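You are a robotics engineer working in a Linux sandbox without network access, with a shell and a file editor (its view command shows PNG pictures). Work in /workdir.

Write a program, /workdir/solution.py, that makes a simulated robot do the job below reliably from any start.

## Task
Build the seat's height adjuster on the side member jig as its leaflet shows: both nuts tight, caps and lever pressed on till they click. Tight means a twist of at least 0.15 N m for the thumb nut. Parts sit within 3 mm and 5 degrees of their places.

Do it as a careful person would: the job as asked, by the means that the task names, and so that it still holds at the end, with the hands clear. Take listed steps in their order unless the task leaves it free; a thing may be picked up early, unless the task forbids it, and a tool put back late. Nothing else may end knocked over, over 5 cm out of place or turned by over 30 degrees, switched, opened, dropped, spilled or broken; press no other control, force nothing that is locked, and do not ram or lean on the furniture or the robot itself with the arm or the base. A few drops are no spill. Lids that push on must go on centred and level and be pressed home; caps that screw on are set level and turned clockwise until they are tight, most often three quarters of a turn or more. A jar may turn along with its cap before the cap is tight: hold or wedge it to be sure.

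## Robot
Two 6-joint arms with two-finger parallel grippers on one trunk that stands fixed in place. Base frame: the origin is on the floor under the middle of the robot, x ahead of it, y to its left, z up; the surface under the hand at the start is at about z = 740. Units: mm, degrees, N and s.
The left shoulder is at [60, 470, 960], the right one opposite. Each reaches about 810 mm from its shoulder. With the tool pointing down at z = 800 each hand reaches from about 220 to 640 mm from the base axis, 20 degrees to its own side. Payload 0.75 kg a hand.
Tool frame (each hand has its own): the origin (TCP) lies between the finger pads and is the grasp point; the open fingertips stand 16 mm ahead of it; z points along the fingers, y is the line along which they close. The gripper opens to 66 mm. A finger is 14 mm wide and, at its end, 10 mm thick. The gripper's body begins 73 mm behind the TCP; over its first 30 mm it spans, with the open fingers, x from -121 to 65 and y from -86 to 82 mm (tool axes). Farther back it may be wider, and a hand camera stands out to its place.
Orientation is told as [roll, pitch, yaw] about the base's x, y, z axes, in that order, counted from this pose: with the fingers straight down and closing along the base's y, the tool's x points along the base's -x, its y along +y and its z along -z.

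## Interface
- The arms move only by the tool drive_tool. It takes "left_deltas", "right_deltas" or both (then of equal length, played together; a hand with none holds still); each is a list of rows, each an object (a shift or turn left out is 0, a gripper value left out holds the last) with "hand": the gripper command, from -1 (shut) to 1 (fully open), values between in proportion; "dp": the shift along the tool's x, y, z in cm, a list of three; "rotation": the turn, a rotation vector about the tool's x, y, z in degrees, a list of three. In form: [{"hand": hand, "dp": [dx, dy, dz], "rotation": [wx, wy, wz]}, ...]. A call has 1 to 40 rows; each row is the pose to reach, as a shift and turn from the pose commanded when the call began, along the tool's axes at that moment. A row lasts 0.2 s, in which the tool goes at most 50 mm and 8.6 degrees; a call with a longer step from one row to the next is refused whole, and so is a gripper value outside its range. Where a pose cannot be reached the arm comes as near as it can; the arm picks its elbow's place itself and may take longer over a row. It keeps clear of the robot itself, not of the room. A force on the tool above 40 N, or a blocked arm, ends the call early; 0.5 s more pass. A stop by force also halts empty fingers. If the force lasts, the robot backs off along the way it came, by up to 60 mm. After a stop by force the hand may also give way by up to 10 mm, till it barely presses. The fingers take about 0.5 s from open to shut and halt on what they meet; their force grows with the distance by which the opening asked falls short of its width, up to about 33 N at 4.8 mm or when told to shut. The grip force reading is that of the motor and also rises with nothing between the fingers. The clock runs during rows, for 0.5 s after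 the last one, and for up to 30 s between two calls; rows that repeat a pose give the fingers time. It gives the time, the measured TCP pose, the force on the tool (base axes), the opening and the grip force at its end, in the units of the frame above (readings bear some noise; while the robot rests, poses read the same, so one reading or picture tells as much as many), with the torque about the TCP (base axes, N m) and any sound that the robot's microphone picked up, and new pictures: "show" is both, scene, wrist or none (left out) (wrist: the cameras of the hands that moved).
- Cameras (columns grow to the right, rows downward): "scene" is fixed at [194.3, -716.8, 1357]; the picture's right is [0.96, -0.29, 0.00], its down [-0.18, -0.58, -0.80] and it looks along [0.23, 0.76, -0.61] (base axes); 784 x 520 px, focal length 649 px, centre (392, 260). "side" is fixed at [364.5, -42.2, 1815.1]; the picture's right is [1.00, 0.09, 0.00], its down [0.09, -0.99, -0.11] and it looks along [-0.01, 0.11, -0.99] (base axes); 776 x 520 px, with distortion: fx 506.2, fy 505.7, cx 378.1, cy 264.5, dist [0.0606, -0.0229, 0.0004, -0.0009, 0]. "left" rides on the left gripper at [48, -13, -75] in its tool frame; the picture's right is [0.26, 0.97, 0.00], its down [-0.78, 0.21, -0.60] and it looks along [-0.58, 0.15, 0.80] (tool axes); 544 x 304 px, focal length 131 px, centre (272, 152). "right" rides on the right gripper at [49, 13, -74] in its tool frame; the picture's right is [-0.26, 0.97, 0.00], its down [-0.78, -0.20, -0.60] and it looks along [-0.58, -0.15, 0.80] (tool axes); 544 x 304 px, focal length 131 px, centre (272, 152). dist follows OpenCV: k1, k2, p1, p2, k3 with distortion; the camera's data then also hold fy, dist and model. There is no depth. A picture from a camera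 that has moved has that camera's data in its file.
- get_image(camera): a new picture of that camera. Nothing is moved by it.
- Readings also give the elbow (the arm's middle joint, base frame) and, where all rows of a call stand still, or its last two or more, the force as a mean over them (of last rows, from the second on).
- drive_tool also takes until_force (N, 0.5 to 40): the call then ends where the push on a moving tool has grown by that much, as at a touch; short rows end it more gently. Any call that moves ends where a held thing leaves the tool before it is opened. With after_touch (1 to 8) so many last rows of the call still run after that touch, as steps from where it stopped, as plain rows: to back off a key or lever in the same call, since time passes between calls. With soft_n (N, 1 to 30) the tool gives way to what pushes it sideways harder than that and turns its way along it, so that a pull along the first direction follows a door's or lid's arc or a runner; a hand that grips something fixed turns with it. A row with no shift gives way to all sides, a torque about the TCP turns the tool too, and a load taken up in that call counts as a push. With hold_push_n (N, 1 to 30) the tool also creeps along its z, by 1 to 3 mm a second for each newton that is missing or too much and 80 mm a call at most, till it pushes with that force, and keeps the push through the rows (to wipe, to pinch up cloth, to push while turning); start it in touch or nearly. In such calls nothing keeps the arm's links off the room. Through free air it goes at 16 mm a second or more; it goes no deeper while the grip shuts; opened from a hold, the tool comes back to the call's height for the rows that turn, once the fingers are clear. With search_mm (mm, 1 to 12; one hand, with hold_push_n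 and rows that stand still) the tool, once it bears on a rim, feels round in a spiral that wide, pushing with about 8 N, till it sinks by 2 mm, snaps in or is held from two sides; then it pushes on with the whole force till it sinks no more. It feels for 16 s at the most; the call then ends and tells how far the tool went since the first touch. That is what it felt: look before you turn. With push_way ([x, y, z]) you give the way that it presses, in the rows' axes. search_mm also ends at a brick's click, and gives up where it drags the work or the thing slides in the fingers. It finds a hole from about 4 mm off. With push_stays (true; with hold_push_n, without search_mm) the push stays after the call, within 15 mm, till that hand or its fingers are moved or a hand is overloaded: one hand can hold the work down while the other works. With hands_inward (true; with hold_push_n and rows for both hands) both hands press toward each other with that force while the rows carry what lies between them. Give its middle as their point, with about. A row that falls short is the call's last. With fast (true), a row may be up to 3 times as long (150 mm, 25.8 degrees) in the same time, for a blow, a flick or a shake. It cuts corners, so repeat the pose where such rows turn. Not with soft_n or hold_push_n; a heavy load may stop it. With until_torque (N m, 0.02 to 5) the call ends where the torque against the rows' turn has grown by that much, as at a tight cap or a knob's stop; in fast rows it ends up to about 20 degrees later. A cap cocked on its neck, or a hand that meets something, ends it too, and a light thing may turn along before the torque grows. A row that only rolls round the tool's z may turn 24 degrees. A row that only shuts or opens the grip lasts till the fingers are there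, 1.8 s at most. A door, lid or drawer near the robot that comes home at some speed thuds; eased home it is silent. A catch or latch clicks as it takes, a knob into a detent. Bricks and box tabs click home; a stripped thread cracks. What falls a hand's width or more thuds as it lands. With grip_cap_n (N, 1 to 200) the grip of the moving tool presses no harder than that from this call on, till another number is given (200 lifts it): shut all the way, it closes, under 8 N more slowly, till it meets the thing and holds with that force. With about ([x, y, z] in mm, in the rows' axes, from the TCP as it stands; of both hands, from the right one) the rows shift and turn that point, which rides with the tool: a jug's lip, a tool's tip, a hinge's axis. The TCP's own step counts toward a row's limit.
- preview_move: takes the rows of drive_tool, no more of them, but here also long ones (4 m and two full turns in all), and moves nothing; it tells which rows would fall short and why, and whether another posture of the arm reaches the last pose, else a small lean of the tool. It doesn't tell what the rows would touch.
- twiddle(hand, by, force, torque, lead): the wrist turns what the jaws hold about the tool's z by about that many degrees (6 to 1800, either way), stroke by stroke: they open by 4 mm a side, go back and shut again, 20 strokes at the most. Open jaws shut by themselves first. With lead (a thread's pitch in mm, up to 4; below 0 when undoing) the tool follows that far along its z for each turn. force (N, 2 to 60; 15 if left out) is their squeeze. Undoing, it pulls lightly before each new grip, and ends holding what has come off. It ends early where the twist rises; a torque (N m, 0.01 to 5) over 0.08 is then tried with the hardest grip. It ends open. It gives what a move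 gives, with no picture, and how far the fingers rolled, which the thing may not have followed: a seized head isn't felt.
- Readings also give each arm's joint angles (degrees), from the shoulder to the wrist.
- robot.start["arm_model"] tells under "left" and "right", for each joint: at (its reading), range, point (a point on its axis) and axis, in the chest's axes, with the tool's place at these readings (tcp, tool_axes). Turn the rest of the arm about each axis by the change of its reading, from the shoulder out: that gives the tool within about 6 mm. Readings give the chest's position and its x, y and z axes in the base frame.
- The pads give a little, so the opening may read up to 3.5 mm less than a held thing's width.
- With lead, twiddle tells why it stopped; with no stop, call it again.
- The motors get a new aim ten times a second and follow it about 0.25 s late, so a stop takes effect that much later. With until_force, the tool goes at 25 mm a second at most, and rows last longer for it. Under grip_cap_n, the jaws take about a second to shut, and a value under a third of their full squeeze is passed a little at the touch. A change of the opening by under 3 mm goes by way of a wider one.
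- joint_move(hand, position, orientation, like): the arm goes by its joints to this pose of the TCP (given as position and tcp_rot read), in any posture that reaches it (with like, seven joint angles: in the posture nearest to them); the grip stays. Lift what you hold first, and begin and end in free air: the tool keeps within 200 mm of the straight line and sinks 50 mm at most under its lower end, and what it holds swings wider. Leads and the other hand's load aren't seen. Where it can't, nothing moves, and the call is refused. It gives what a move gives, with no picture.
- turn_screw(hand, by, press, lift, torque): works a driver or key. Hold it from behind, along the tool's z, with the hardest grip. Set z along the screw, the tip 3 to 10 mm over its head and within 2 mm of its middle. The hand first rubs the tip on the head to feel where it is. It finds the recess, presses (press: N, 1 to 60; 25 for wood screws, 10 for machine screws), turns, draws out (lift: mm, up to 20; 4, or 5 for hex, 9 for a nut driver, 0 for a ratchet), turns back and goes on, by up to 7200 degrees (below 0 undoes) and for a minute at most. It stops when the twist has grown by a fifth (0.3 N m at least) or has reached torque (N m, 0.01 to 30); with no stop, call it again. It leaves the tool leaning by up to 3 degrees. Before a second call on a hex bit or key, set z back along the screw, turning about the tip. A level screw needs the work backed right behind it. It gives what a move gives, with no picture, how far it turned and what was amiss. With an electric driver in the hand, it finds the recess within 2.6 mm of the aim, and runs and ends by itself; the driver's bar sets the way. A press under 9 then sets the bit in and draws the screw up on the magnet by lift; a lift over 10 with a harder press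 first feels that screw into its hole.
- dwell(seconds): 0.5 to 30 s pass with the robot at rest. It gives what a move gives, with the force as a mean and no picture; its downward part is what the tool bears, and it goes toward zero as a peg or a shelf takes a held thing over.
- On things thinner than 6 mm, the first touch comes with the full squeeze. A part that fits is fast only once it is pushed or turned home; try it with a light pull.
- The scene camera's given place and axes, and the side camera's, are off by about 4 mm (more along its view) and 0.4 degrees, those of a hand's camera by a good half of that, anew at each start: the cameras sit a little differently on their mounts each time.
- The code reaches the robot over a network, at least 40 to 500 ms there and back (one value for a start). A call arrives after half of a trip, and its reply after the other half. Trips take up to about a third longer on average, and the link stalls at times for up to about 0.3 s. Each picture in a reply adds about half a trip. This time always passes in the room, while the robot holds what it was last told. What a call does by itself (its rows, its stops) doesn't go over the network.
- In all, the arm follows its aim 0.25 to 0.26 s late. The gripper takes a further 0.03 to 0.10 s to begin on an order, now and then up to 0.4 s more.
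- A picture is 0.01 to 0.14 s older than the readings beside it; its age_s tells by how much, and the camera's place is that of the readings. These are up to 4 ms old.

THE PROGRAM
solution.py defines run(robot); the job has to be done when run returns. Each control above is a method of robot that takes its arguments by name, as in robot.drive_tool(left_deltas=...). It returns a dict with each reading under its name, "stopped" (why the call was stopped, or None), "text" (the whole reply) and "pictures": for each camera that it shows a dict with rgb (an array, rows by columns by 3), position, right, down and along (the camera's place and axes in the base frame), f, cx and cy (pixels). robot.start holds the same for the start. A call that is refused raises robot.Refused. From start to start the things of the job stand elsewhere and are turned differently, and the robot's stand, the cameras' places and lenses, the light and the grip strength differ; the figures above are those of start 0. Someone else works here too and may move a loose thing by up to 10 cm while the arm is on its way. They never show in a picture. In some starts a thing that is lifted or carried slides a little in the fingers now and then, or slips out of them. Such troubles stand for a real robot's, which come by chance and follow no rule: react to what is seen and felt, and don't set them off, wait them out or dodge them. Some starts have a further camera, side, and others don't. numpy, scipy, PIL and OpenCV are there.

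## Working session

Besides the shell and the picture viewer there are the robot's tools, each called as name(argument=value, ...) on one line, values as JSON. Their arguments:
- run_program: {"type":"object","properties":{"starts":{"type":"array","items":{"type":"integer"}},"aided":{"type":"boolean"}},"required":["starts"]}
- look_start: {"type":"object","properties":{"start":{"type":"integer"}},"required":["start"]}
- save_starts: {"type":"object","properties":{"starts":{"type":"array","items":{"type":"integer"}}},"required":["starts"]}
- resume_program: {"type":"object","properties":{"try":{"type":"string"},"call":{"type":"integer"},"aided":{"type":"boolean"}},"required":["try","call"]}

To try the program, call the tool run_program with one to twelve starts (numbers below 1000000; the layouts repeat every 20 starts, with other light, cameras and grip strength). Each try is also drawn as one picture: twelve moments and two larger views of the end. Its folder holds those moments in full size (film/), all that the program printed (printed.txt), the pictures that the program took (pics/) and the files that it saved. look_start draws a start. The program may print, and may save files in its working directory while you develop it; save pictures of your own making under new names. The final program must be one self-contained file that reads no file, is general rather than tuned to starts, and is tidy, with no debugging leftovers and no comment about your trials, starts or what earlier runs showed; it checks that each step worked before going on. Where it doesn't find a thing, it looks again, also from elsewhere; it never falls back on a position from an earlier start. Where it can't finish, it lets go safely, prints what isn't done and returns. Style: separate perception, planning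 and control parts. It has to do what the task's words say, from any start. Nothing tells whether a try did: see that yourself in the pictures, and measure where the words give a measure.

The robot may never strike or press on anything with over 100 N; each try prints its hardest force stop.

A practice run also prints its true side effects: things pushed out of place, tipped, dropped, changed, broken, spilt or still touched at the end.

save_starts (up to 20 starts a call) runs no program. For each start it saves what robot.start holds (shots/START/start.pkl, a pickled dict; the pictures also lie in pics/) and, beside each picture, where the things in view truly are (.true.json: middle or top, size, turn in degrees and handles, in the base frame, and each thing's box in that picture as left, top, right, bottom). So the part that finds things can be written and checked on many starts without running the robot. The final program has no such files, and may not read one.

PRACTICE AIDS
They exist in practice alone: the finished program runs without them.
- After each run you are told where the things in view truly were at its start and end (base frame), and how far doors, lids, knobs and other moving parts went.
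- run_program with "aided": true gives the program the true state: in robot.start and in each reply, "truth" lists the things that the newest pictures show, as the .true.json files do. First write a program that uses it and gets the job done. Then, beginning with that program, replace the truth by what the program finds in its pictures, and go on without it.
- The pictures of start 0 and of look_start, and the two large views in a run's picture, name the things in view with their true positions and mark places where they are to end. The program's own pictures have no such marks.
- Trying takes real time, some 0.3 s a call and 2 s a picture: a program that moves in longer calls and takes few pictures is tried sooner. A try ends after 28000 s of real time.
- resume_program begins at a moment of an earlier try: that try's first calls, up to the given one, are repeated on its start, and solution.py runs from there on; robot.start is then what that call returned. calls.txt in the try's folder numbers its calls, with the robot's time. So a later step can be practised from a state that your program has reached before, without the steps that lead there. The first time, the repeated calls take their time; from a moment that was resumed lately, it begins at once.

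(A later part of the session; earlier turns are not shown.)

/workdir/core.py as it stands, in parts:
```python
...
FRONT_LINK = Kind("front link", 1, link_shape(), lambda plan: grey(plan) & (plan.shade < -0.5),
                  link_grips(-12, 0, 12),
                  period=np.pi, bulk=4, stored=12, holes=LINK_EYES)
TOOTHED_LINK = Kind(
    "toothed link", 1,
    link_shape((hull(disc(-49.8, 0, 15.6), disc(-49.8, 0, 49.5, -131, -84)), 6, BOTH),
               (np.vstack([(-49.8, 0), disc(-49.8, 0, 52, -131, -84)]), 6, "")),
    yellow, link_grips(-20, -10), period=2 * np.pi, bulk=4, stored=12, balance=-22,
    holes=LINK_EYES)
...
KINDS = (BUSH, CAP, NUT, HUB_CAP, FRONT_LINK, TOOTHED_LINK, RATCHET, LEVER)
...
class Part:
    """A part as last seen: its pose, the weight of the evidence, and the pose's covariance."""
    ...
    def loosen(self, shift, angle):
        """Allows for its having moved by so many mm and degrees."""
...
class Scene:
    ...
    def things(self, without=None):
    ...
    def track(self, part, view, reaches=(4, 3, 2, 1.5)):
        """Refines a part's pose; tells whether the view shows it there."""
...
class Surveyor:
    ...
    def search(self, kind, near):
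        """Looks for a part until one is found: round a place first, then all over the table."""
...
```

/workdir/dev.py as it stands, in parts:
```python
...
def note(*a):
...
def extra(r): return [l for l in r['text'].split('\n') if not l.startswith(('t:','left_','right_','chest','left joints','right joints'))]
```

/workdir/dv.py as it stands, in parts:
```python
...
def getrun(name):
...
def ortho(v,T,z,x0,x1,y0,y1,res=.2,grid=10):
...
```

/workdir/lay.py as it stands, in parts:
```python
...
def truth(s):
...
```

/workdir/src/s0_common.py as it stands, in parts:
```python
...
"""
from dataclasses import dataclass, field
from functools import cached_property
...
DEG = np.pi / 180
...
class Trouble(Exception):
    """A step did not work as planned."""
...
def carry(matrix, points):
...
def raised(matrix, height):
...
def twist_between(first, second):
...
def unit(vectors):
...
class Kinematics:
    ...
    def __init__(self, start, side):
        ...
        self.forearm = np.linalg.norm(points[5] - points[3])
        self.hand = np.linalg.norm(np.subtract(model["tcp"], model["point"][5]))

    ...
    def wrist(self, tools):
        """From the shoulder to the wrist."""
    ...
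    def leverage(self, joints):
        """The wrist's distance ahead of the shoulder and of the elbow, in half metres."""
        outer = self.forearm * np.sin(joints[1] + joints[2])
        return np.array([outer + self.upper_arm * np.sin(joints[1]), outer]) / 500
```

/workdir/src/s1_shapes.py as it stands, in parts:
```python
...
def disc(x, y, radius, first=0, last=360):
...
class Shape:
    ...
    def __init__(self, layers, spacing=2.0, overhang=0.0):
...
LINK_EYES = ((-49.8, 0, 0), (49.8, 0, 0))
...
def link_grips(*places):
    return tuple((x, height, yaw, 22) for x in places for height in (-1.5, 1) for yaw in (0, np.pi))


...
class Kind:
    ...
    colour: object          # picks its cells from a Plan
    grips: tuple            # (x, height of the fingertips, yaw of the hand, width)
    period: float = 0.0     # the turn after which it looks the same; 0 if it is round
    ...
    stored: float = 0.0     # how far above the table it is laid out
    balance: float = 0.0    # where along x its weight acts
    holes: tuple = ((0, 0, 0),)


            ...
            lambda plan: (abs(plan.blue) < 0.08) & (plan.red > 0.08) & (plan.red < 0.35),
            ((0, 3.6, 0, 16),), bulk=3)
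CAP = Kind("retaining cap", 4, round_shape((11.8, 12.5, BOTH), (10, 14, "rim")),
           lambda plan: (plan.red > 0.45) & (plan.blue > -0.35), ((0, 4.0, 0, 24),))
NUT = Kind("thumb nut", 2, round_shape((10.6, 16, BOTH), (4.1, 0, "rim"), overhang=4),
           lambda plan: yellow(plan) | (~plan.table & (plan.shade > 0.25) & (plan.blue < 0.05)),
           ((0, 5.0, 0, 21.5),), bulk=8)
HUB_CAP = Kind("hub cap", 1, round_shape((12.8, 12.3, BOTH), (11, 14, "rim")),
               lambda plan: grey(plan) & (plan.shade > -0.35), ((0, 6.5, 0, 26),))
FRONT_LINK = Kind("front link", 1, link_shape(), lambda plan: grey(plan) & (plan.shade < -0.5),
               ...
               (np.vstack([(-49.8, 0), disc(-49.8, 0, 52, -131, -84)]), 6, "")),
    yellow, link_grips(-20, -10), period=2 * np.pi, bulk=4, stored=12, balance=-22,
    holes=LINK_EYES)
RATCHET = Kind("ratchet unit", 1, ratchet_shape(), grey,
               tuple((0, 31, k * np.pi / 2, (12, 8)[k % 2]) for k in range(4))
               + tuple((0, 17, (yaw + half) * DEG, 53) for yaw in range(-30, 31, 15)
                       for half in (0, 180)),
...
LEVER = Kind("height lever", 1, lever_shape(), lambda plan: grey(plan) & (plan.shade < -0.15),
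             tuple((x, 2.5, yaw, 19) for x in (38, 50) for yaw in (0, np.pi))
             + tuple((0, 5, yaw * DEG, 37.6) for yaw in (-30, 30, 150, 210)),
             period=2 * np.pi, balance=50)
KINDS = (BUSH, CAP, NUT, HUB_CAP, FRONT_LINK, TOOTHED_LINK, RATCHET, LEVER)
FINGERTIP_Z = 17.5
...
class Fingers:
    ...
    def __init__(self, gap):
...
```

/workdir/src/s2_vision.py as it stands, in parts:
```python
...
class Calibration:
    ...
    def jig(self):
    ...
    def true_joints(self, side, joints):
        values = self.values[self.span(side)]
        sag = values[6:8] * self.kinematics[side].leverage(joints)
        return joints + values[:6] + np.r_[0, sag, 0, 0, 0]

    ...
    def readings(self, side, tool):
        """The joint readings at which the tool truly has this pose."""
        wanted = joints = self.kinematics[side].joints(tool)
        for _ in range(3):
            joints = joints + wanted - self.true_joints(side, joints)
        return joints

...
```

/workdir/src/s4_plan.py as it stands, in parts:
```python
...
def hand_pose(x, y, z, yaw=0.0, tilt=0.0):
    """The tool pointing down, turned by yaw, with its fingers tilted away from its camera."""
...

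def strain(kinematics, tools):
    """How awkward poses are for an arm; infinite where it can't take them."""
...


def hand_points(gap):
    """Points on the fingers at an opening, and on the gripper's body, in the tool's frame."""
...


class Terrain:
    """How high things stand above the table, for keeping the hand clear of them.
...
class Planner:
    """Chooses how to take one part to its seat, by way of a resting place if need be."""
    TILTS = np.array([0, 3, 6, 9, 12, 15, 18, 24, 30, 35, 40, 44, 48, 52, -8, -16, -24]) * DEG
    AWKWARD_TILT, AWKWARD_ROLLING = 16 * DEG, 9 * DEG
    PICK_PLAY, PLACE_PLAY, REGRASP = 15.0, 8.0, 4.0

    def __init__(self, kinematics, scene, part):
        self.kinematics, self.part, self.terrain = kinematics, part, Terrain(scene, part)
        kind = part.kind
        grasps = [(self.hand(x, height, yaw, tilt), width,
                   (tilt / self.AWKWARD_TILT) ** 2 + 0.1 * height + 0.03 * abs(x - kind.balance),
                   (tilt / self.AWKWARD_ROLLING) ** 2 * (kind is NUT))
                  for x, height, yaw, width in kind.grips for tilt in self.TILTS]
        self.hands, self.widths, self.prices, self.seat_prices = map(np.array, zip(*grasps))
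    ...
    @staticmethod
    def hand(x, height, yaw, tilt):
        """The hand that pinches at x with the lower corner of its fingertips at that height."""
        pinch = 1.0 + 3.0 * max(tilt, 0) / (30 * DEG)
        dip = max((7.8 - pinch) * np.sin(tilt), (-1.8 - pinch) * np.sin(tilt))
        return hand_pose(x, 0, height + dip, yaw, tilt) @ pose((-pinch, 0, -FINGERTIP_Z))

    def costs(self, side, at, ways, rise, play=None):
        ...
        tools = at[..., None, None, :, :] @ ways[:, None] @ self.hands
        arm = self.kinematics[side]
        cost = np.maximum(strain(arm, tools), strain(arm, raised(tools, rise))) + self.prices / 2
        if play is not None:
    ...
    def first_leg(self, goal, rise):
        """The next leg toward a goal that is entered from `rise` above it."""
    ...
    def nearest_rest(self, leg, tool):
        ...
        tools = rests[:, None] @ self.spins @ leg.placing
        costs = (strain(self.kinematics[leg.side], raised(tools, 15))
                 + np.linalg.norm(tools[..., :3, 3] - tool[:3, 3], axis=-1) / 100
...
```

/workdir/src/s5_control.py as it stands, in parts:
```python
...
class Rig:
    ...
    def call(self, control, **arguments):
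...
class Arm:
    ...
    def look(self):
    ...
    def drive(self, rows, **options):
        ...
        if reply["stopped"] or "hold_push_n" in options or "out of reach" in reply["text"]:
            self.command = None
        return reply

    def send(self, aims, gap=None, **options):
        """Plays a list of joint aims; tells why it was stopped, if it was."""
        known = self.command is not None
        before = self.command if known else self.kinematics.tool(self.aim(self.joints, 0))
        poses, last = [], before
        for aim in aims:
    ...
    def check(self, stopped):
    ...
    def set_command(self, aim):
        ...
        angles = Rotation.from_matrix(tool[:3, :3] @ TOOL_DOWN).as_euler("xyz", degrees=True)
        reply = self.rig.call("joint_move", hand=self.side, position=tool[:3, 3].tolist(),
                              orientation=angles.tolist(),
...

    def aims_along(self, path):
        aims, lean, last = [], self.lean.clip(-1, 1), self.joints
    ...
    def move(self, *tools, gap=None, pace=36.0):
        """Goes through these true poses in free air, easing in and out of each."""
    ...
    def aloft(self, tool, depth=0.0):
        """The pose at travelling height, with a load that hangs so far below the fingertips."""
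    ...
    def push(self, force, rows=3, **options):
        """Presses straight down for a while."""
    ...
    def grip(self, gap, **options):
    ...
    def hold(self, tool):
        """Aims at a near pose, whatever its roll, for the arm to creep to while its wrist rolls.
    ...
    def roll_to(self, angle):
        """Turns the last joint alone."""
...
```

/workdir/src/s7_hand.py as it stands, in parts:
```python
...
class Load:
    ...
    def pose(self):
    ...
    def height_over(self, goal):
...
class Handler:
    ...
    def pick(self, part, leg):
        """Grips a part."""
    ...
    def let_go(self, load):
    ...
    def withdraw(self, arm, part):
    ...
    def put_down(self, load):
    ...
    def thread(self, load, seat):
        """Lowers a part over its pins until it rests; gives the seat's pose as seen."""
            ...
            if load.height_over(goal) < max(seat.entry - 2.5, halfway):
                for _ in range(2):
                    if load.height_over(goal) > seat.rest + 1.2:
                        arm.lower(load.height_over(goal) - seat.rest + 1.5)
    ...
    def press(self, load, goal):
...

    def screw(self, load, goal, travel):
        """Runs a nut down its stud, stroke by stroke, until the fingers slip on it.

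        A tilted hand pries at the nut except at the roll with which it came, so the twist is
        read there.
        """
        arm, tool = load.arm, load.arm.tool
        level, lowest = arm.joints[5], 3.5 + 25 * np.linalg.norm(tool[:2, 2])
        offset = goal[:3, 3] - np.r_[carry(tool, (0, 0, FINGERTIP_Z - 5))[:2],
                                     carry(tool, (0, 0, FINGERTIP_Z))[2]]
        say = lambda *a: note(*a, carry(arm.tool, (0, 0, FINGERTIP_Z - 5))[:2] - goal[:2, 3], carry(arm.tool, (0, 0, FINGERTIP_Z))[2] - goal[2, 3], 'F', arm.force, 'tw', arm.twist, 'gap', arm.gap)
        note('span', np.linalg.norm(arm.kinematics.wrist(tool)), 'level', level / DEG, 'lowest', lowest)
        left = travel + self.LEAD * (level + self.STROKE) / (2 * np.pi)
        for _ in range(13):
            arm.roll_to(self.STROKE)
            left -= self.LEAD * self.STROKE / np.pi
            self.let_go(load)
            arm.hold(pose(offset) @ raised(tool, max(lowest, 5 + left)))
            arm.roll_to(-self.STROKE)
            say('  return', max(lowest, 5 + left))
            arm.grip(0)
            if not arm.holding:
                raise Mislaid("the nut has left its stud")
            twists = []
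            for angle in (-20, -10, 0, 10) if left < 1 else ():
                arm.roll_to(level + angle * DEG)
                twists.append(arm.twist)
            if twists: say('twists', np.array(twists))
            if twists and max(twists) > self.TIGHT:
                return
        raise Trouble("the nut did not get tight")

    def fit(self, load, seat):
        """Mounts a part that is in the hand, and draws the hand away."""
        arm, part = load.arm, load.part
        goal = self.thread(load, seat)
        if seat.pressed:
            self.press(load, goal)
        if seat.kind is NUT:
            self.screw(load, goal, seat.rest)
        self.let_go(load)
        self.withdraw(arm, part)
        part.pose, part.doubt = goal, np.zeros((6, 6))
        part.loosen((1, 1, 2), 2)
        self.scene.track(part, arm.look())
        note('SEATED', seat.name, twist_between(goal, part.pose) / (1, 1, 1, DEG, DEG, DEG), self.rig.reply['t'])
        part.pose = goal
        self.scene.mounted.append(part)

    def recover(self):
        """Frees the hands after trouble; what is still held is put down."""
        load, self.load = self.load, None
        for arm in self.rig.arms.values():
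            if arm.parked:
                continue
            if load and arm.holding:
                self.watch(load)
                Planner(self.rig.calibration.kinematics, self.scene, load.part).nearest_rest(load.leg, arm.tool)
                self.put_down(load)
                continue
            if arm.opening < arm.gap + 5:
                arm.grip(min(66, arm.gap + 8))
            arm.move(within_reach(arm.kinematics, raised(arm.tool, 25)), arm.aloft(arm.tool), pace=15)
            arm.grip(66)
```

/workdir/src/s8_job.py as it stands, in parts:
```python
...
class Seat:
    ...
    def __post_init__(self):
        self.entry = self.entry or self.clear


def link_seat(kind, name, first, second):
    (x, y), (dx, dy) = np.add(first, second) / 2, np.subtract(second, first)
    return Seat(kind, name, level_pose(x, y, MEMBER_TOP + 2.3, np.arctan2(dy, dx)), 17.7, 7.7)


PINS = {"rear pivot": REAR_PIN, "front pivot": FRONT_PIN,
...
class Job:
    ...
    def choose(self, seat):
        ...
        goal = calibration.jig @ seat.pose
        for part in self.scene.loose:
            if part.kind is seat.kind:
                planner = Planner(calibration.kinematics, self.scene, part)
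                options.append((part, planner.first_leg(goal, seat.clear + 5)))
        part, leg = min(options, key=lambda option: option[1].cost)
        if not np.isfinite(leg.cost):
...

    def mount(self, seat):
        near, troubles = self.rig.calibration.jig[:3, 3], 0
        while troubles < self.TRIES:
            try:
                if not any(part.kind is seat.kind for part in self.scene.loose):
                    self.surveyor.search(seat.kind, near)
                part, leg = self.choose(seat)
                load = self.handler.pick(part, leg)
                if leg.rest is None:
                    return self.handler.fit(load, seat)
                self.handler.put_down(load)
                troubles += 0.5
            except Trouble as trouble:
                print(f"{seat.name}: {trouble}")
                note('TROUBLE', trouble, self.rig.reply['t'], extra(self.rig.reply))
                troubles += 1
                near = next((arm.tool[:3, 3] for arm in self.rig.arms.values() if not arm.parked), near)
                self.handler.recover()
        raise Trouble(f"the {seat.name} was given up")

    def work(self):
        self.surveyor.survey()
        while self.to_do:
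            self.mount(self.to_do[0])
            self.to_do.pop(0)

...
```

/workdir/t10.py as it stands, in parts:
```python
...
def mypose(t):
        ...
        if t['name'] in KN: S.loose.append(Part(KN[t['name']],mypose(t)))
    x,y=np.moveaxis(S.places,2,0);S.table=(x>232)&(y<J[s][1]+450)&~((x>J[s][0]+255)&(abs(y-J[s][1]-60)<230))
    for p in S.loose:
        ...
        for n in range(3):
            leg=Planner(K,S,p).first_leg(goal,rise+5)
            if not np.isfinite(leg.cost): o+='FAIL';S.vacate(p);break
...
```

View /workdir/v/a.png

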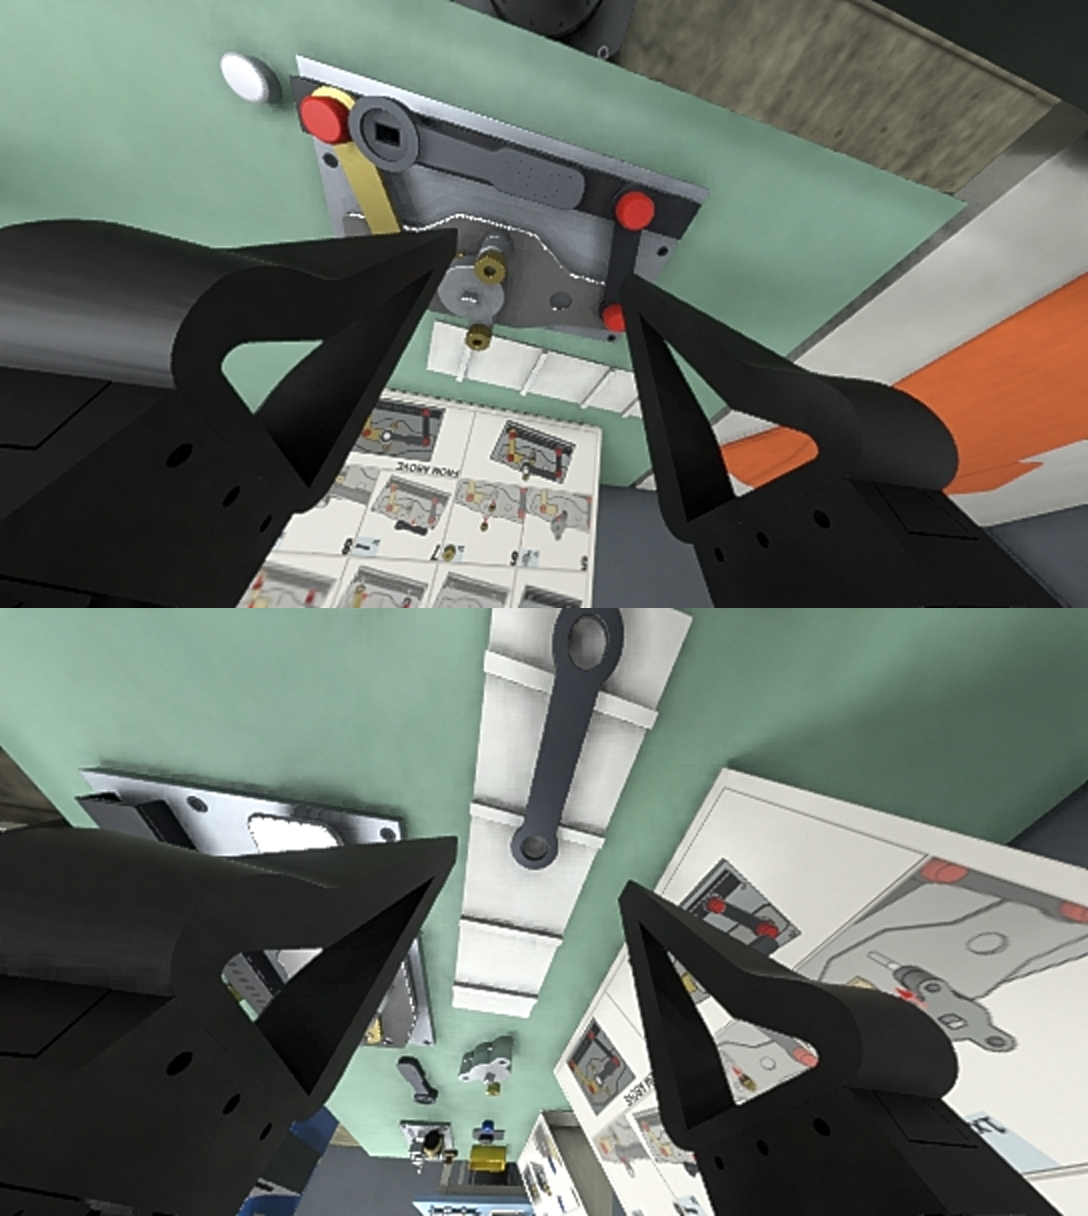

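```bash
cd /workdir
python3 - <<'E'
from t10 import *
d,C,V=getrun('023_start205');K=sorted(V)
T={t['name']:mypose(t) for t in truth(5) if 'link' in t['name'] and t['name'] in KN}
b=[k for k in K if KINDS.index(FRONT_LINK) in [p[0] for p in V[k].e.get('parts',[])]][0]
a=[k for k in K if KINDS.index(TOOTHED_LINK) in [p[0] for p in V[k].e.get('parts',[])]][0]
ims=[]
for k,kind in((a,TOOTHED_LINK),(b,FRONT_LINK)):
    at=V[k].camera@V[k].e['parts'][0][1];ims.append(ortho(V[k],at,0,-100,100,-70,50,.25))
cv2.imwrite('v/a.png',np.vstack(ims))
E
```

```text
(no output)
```

View /workdir/v/a.png

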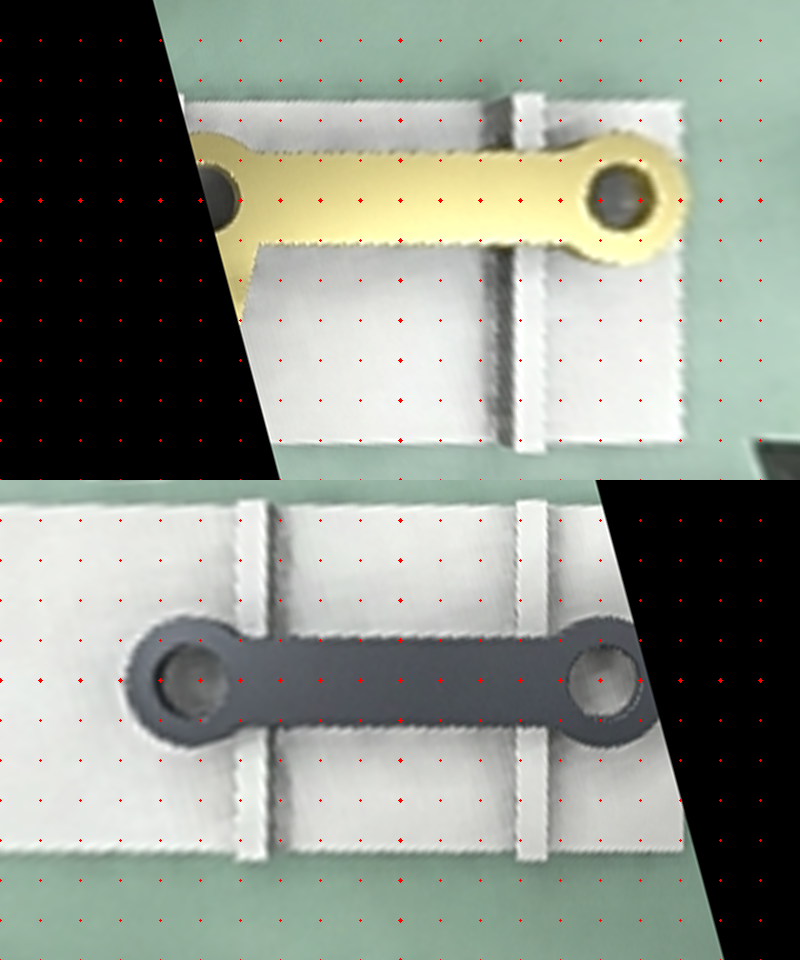

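```bash
cd /workdir && cat > ed.py <<'E'
def sub(f,a,b,n=1):
    f='/workdir/src/'+f if f[0]=='s' and f[1].isdigit() else f
    s=open(f).read();assert s.count(a)>=1,(f,a);open(f,'w').write(s.replace(a,b) if n==0 else s.replace(a,b,n))
def cut(f,a,b,new):
    f='/workdir/src/'+f;s=open(f).read();i=s.index(a);j=s.index(b,i+1) if b else len(s);open(f,'w').write(s[:i]+new+s[j:])
E
python3 - <<'E'
from ed import *
f='s1_shapes.py'
sub(f,'''    return tuple((x, height, yaw, 22) for x in places for height in (-1.5, 1) for yaw in (0, np.pi))
''','''    return tuple((x, 0, height, yaw, 22) for x in places for height in (-1.5, 1) for yaw in (0, 180))


def sector_grips(radius, width):
    x, y = disc(-49.8, 0, radius, -107.5, -107.5)[0]
    return tuple((x, y, height, yaw, width) for height in (-1.5, 1) for yaw in (72.5, -107.5))
''')
sub(f,"# (x, height of the fingertips, yaw of the hand, width)","# (x, y, height of the fingertips, degrees of the hand's yaw, width)")
sub(f,"balance: float = 0.0    # where along x its weight acts","balance: tuple = (0, 0)  # where its weight acts")
sub(f,"((0, 3.6, 0, 16),)","((0, 0, 3.6, 0, 16),)");sub(f,"((0, 4.0, 0, 24),)","((0, 0, 4.0, 0, 24),)");sub(f,"((0, 5.0, 0, 21.5),)","((0, 0, 5.0, 0, 21.5),)");sub(f,"((0, 6.5, 0, 26),)","((0, 0, 6.5, 0, 26),)")
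sub(f,"""link_grips(-20, -10), period=2 * np.pi, bulk=4, stored=12, balance=-22,
    holes=LINK_EYES)""","""link_grips(-20, -10) + sector_grips(21, 35.5),
    period=2 * np.pi, bulk=4, stored=12, balance=(-22, -8), holes=LINK_EYES)""")
sub(f,"tuple((0, 31, k * np.pi / 2, (12, 8)[k % 2])","tuple((0, 0, 31, k * 90, (12, 8)[k % 2])")
sub(f,"tuple((0, 17, (yaw + half) * DEG, 53)","tuple((0, 0, 17, yaw + half, 53)")
sub(f,"tuple((x, 2.5, yaw, 19) for x in (38, 50) for yaw in (0, np.pi))","tuple((x, 0, 2.5, yaw, 19) for x in (38, 50) for yaw in (0, 180))")
sub(f,"tuple((0, 5, yaw * DEG, 37.6)","tuple((0, 0, 5, yaw, 37.6)");sub(f,"balance=50)","balance=(50, 0))")
f='s4_plan.py'
cut(f,"def strain(","def hand_points",'''def strain(calibration, side, tools):
    """How awkward poses are for an arm; infinite where it can't take them."""
    joints = np.moveaxis(calibration.readings(side, tools), -1, 0) / DEG
    _, shoulder, elbow, forearm, pitch, roll = joints
    possible = ((shoulder < 79.5) & (elbow > 19) & (elbow < 145) & (abs(forearm) < 70)
                & (pitch > 28) & (pitch < 118) & (abs(roll) < 155))
    span = calibration.kinematics[side].longest_span * np.cos(elbow * DEG / 2)
    cost = (np.maximum(span - 535, 0) / 28) ** 2 + (forearm / 60) ** 2 + (roll / 200) ** 2
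    return np.where(possible, cost, np.inf)


''')
sub(f,"def __init__(self, kinematics, scene, part):\n        self.kinematics, self.part, self.terrain = kinematics, part, Terrain(scene, part)","def __init__(self, scene, part):\n        self.calibration, self.part, self.terrain = scene.calibration, part, Terrain(scene, part)")
sub(f,"""(self.hand(x, height, yaw, tilt), width,
                   (tilt / self.AWKWARD_TILT) ** 2 + 0.1 * height + 0.03 * abs(x - kind.balance),""","""(self.hand(x, y, height, yaw * DEG, tilt), width,
                   (tilt / self.AWKWARD_TILT) ** 2 + 0.1 * height
                   + 0.04 * np.hypot(*np.subtract((x, y), kind.balance)),""")
sub(f,"for x, height, yaw, width in kind.grips","for x, y, height, yaw, width in kind.grips")
sub(f,"def hand(x, height, yaw, tilt):","def hand(x, y, height, yaw, tilt):");sub(f,"pinches at x with","pinches at x, y with");sub(f,"hand_pose(x, 0, height + dip","hand_pose(x, y, height + dip")
sub(f,"""        arm = self.kinematics[side]
        cost = np.maximum(strain(arm, tools), strain(arm, raised(tools, rise))) + self.prices / 2""","""        cost = np.maximum(strain(self.calibration, side, tools),
                          strain(self.calibration, side, raised(tools, rise))) + self.prices / 2""")
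sub(f,"strain(self.kinematics[leg.side], raised(tools, 15))","strain(self.calibration, leg.side, raised(tools, 15))")
sub(f,"15.0, 8.0, 4.0","15.0, 8.0, 5.0");sub(f,"44, 48, 52, -8","44, -8")
sub('s0_common.py',"        self.hand = np","        self.longest_span = self.upper_arm + self.forearm\n        self.hand = np")
sub('s0_common.py','''        outer = self.forearm * np.sin(joints[1] + joints[2])
        return np.array([outer + self.upper_arm * np.sin(joints[1]), outer]) / 500''','''        outer = self.forearm * np.sin(joints[..., 1] + joints[..., 2])
        return np.stack([outer + self.upper_arm * np.sin(joints[..., 1]), outer], -1) / 500''')
sub('s2_vision.py','''        sag = values[6:8] * self.kinematics[side].leverage(joints)
        return joints + values[:6] + np.r_[0, sag, 0, 0, 0]''','''        true = joints + values[:6]
        true[..., 1:3] += values[6:8] * self.kinematics[side].leverage(joints)
        return true''')
sub('s2_vision.py',"""        for _ in range(3):
            joints = joints + wanted""","""        for _ in range(2):
            joints = joints + wanted""")
f='s5_control.py'
cut(f,'        reply = self.rig.call("joint_move"',"    def aims_along",'''        self.command = None
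        with suppress(Trouble):
            self.check(self.rig.call(
                "joint_move", hand=self.side, position=tool[:3, 3].tolist(), orientation=angles.tolist(),
                like=list(self.rig.reply[self.side + "_joint angles"]))["stopped"])
            self.command = tool

''')
sub('s0_common.py',"from dataclasses","from contextlib import suppress\nfrom dataclasses")
f='s7_hand.py'
cut(f,"    def screw(self","    def fit(self",'''    def screw(self, load, goal, travel):
        """Runs a nut down its stud, stroke by stroke, until the fingers slip on it.

        A tilted hand pries at the nut except near the roll with which it came, so the last
        strokes are short ones about that roll.
        """
        arm, tool = load.arm, load.arm.tool
        level, slant = arm.joints[5], np.linalg.norm(tool[:2, 2])
        tool = pose(goal[:3, 3] - carry(tool, (0, 0, FINGERTIP_Z - 5)) + (0, 0, 5)) @ tool
        say = lambda *a: note(*a, carry(arm.tool, (0, 0, FINGERTIP_Z - 5))[:2] - goal[:2, 3], carry(arm.tool, (0, 0, FINGERTIP_Z))[2] - goal[2, 3], 'F', arm.force, 'tw', arm.twist, 'gap', arm.gap)
        note('span', np.linalg.norm(arm.kinematics.wrist(tool)), 'level', level / DEG, 'slant', slant / DEG)
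        left, firm = 2 * np.pi * travel / self.LEAD, 0
        if left > 2 * self.STROKE:
            arm.roll_to(self.STROKE)
            left -= self.STROKE - level
        for _ in range(25):
            half = np.clip(left / 2, 30 * DEG, self.STROKE)
            middle = np.clip(level, half - self.STROKE, self.STROKE - half)
            height = max(2 + (25 if half > 35 * DEG else 19) * slant, 4 + self.LEAD * left / (2 * np.pi))
            arm.hold(raised(tool, max(height, 4)))
            self.let_go(load)
            arm.roll_to(middle - half)
            say('  return', height, half / DEG)
            arm.grip(0)
            twists = []
            for share in (-0.25, 0.15, 0.55, 0.9) if left < 90 * DEG else (1,):
                arm.roll_to(middle + share * half)
                twists.append(arm.twist)
                if abs(arm.gap + 1.5 - load.leg.width) > 4:
                    raise Trouble("the fingers slid off the nut")
            if left < 90 * DEG:
                say('twists', np.array(twists))
                firm += np.mean(twists) > 0.6 * self.TIGHT
                if max(twists) > self.TIGHT and firm > 1 or firm > 3:
                    return
            left -= 2 * half
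        raise Trouble("the nut did not get tight")

''')
cut(f,"    def fit(self","    def recover(self",'''    def fit(self, load, seat):
        """Mounts a part that is in the hand, and draws the hand away."""
        arm, part = load.arm, load.part
        goal, travel = self.rig.calibration.jig @ seat.pose @ load.leg.spin, seat.rest - 0.3
        if seat.takes(load.pose, self.rig.calibration.jig):
            self.rig.sounds, travel = "", max(0, load.height_over(goal) - 1.5)
            goal = pose(np.r_[load.pose[:2, 3] - goal[:2, 3], 0]) @ goal
            load.arm.push(8)
        else:
            goal = self.thread(load, seat)
        if seat.pressed:
            self.press(load, goal)
        if seat.kind is NUT:
            self.screw(load, goal, travel)
        self.let_go(load)
        self.withdraw(arm, part)
        part.pose, part.doubt = goal, np.zeros((6, 6))
        part.loosen((1, 1, 2), 2)
        seen = self.scene.track(part, arm.look())
        miss = twist_between(goal, part.pose)
        note('SEATED', seat.name, seen, miss / (1, 1, 1, DEG, DEG, DEG), self.rig.reply['t'])
        if not seen or np.linalg.norm(miss[:3]) > 3.5 or np.linalg.norm(miss[3:]) > 5 * DEG:
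            raise Trouble(f"the {seat.name} does not sit right")
        part.pose = goal
        self.scene.mounted.append(part)

    def find_on_seat(self, arm, seat):
        """Looks whether a part was left on a seat; if so it counts as a loose part there."""
        goal = self.rig.calibration.jig @ seat.pose
        tool = pose(np.r_[goal[:2, 3] - arm.tool[:2, 3], 0]) @ arm.tool
        arm.move(arm.aloft(pose(-25 * unit(tool[:3, 0] * (1, 1, 0))) @ tool), gap=66)
        view, found = arm.look(), []
        for height in np.arange(0, seat.entry + 1, 3):
            part = Part(seat.kind, raised(goal, height))
            part.loosen((1, 1, 2), 2)
            agreement, in_sight, part.pose, part.doubt = part.fit(view, self.scene.things())
            found.append((agreement * (in_sight > 0.2), part))
        agreement, part = max(found, key=lambda pair: pair[0])
        note('ON SEAT', agreement, (part.pose - goal)[:3, 3])
        if agreement > 0.65 and seat.takes(part.pose, self.rig.calibration.jig):
            self.scene.loose.append(part)

''')
sub(f,"Planner(self.rig.calibration.kinematics, self.scene, load.part)","Planner(self.scene, load.part)")
f='s8_job.py'
sub(f,'''        self.entry = self.entry or self.clear
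''','''        self.entry = self.entry or self.clear

    def takes(self, at, jig):
        """Whether a part with this pose is on the seat's pins."""
        misses = carry(at, self.kind.holes) - carry(jig @ self.pose, self.kind.holes)[:, None]
        return ((np.linalg.norm(misses[..., :2], axis=2) < 3.5)
                & (misses[..., 2] < self.clear)).any(0).all()
''')
sub(f,"Planner(calibration.kinematics, self.scene, part)","Planner(self.scene, part)")
sub(f,"""        for part in self.scene.loose:
            if part.kind is seat.kind:
                planner = Planner(self.scene, part)
                options.append((part, planner.first_leg(goal, seat.clear + 5)))
""","""        parts = [part for part in self.scene.loose if part.kind is seat.kind]
        for part in [part for part in parts if seat.takes(part.pose, calibration.jig)] or parts:
            options.append((part, Planner(self.scene, part).first_leg(goal, seat.clear + 5)))
""")
cut(f,"    def mount(self","    def work(self",'''    def mount(self, seat):
        near, troubles = self.rig.calibration.jig[:3, 3], 0
        while troubles < self.TRIES:
            if not any(part.kind is seat.kind for part in self.scene.loose):
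                self.surveyor.search(seat.kind, near)
            part, leg = self.choose(seat)
            near, load = part.middle, None
            try:
                load = self.handler.pick(part, leg)
                if leg.rest is None:
                    return self.handler.fit(load, seat)
                self.handler.put_down(load)
                troubles += 0.5
            except Trouble as trouble:
                print(f"{seat.name}: {trouble}")
                note('TROUBLE', trouble, self.rig.reply['t'], extra(self.rig.reply))
                troubles += 1
                self.handler.recover()
                if load and leg.rest is None and part not in self.scene.loose:
                    self.handler.find_on_seat(load.arm, seat)
                    if not any(seat.takes(each.pose, self.rig.calibration.jig) for each in self.scene.loose if each.kind is seat.kind):
                        self.surveyor.search(seat.kind, near)
        raise Trouble(f"the {seat.name} was given up")

''')
sub('t10.py',"Planner(K,S,p)","Planner(S,p)");sub('t12.py',"Planner(K,S,p)","Planner(S,p)")
sub('t10.py',"(x>J[s][0]+255)","(x>J[s][0]+285)")
E
python3 t10.py
```

```text
0 56 pi:l15 pi:l0 to:l15 fr:l0 re:l15 re:l8 re:l12 re:l8 ra:r24 th:r0ml6 th:r9 he:r15ml0 hu:r18 q5 43 8s
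1 118 pi:l12 pi:l0 to:l18 fr:l8 re:l12 re:l0 re:l3 re:l0 ra:r15tl9 th:l12 th:r0tl0 he:r0tl0 hu:l18 q5 43 11s
2 59 pi:l15 pi:l16 to:l12 fr:l0 re:r6 re:l0 re:l12 re:l0 ra:r30 th:r0ml6 th:r12 he:r30 hu:r18 q5 42 8s
3 -35 pi:l0tr0 pi:l3 to:l30mr12 fr:l15 re:l0tr0 re:l3 re:l0tr0 re:l0 ra:r12 th:r9 th:r3 he:r18 hu:r9 q5 36 7s
4 -187 pi:r0 pi:l0tr6 to:r24 fr:l30tr0 re:r12 re:l0tr6 re:r18 re:l24 ra:r3 th:r0 th:r0 he:r0 hu:r0 q5 34 8s
5 55 pi:l15 pi:l0 to:l15 fr:l0 re:l15 re:l0 re:l12 re:l0 ra:r18 th:l6 th:r9 he:r24 hu:r18 q5 42 4s
6 58 pi:l15 pi:l0 to:l15 fr:l0 re:l15 re:l0 re:l12 re:l0 ra:r30 th:r3ml6 th:r12 he:r6ml0 hu:r18 q5 42 9s
7 112 pi:l12 pi:l0 to:l15 fr:l3 re:l12 re:l0 re:l6 re:l0 ra:l40ml3 th:l12 th:r0tl0 he:r30tl0 hu:r0tl3 q5 40 12s
8 54 pi:r6 pi:l0 to:l15 fr:l0 re:l15 re:l0 re:l12 re:l8 ra:r30 th:r0ml6 th:r9 he:r6ml0 hu:r18 q5 41 9s
9 -131 pi:r8 pi:l15 to:r13/12 fr:l24 re:r8 re:l15 re:l3mr0 re:l9 ra:r0 th:r0 th:r8 he:r0 hu:r0 q5 39 6s
10 -39 pi:l0mr0 pi:l0 to:l30 fr:l9 re:l0mr0 re:l0 re:l0mr0 re:l0 ra:r9 th:r6 th:r0 he:r12 hu:r3 q5 44 7s
11 116 pi:l12 pi:l0 to:l12 fr:l0 re:l12 re:l0 re:l3 re:l0 ra:r44 th:l12 th:r0tl0 he:r18tl0 hu:l30 q5 35 12s
12 -140 pi:r8 pi:l15 to:r30/18 fr:l9 re:r12 re:r9 re:r24 re:l9 ra:r3 th:r3 th:r0 he:r0 hu:r8 q5 40 5s
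13 68 pi:l12 pi:l8 to:l12 fr:l0 re:l15 re:l0 re:l9 re:l0 ra:r30 th:r12ml3 th:r12 he:r12ml0 hu:r18 q5 42 9s
14 15 pi:l0tr6 pi:l3 to:l30 fr:l16 re:r6 re:l0 re:l24 re:l0 ra:r30ml18 th:r15 th:r9 he:r0tl12 hu:r18 q5 41 11s
15 14 pi:l30 pi:l0 to:l30 fr:l16 re:l30 re:l0 re:l24 re:l0 ra:r24 th:r15 th:r9 he:r0tl12 hu:r18 q5 35 7s
16 11 pi:l0tr6 pi:l0 to:l30 fr:l3 re:l30 re:l0 re:l24 re:l0 ra:r18 th:l15 th:r9 he:r24 hu:r18 q5 39 8s
17 -139 pi:r24 pi:l15 to:r14/12 fr:l24 re:r24 re:l18 re:l3mr0 re:l12 ra:r3 th:r3 th:r0 he:r0 hu:r8 q5 39 6s
18 5 pi:l30 pi:l0 to:l30 fr:l9 re:r12 re:l0 re:r9 re:l0 ra:r18 th:r15 th:r24 he:r24 hu:r15 q5 38 6s
19 -36 pi:l0mr0 pi:l0 to:l30 fr:l12 re:l8mr0 re:l0 re:l30 re:l0 ra:r9 th:r6 th:r3 he:r8 hu:r3 q5 44 5s
```

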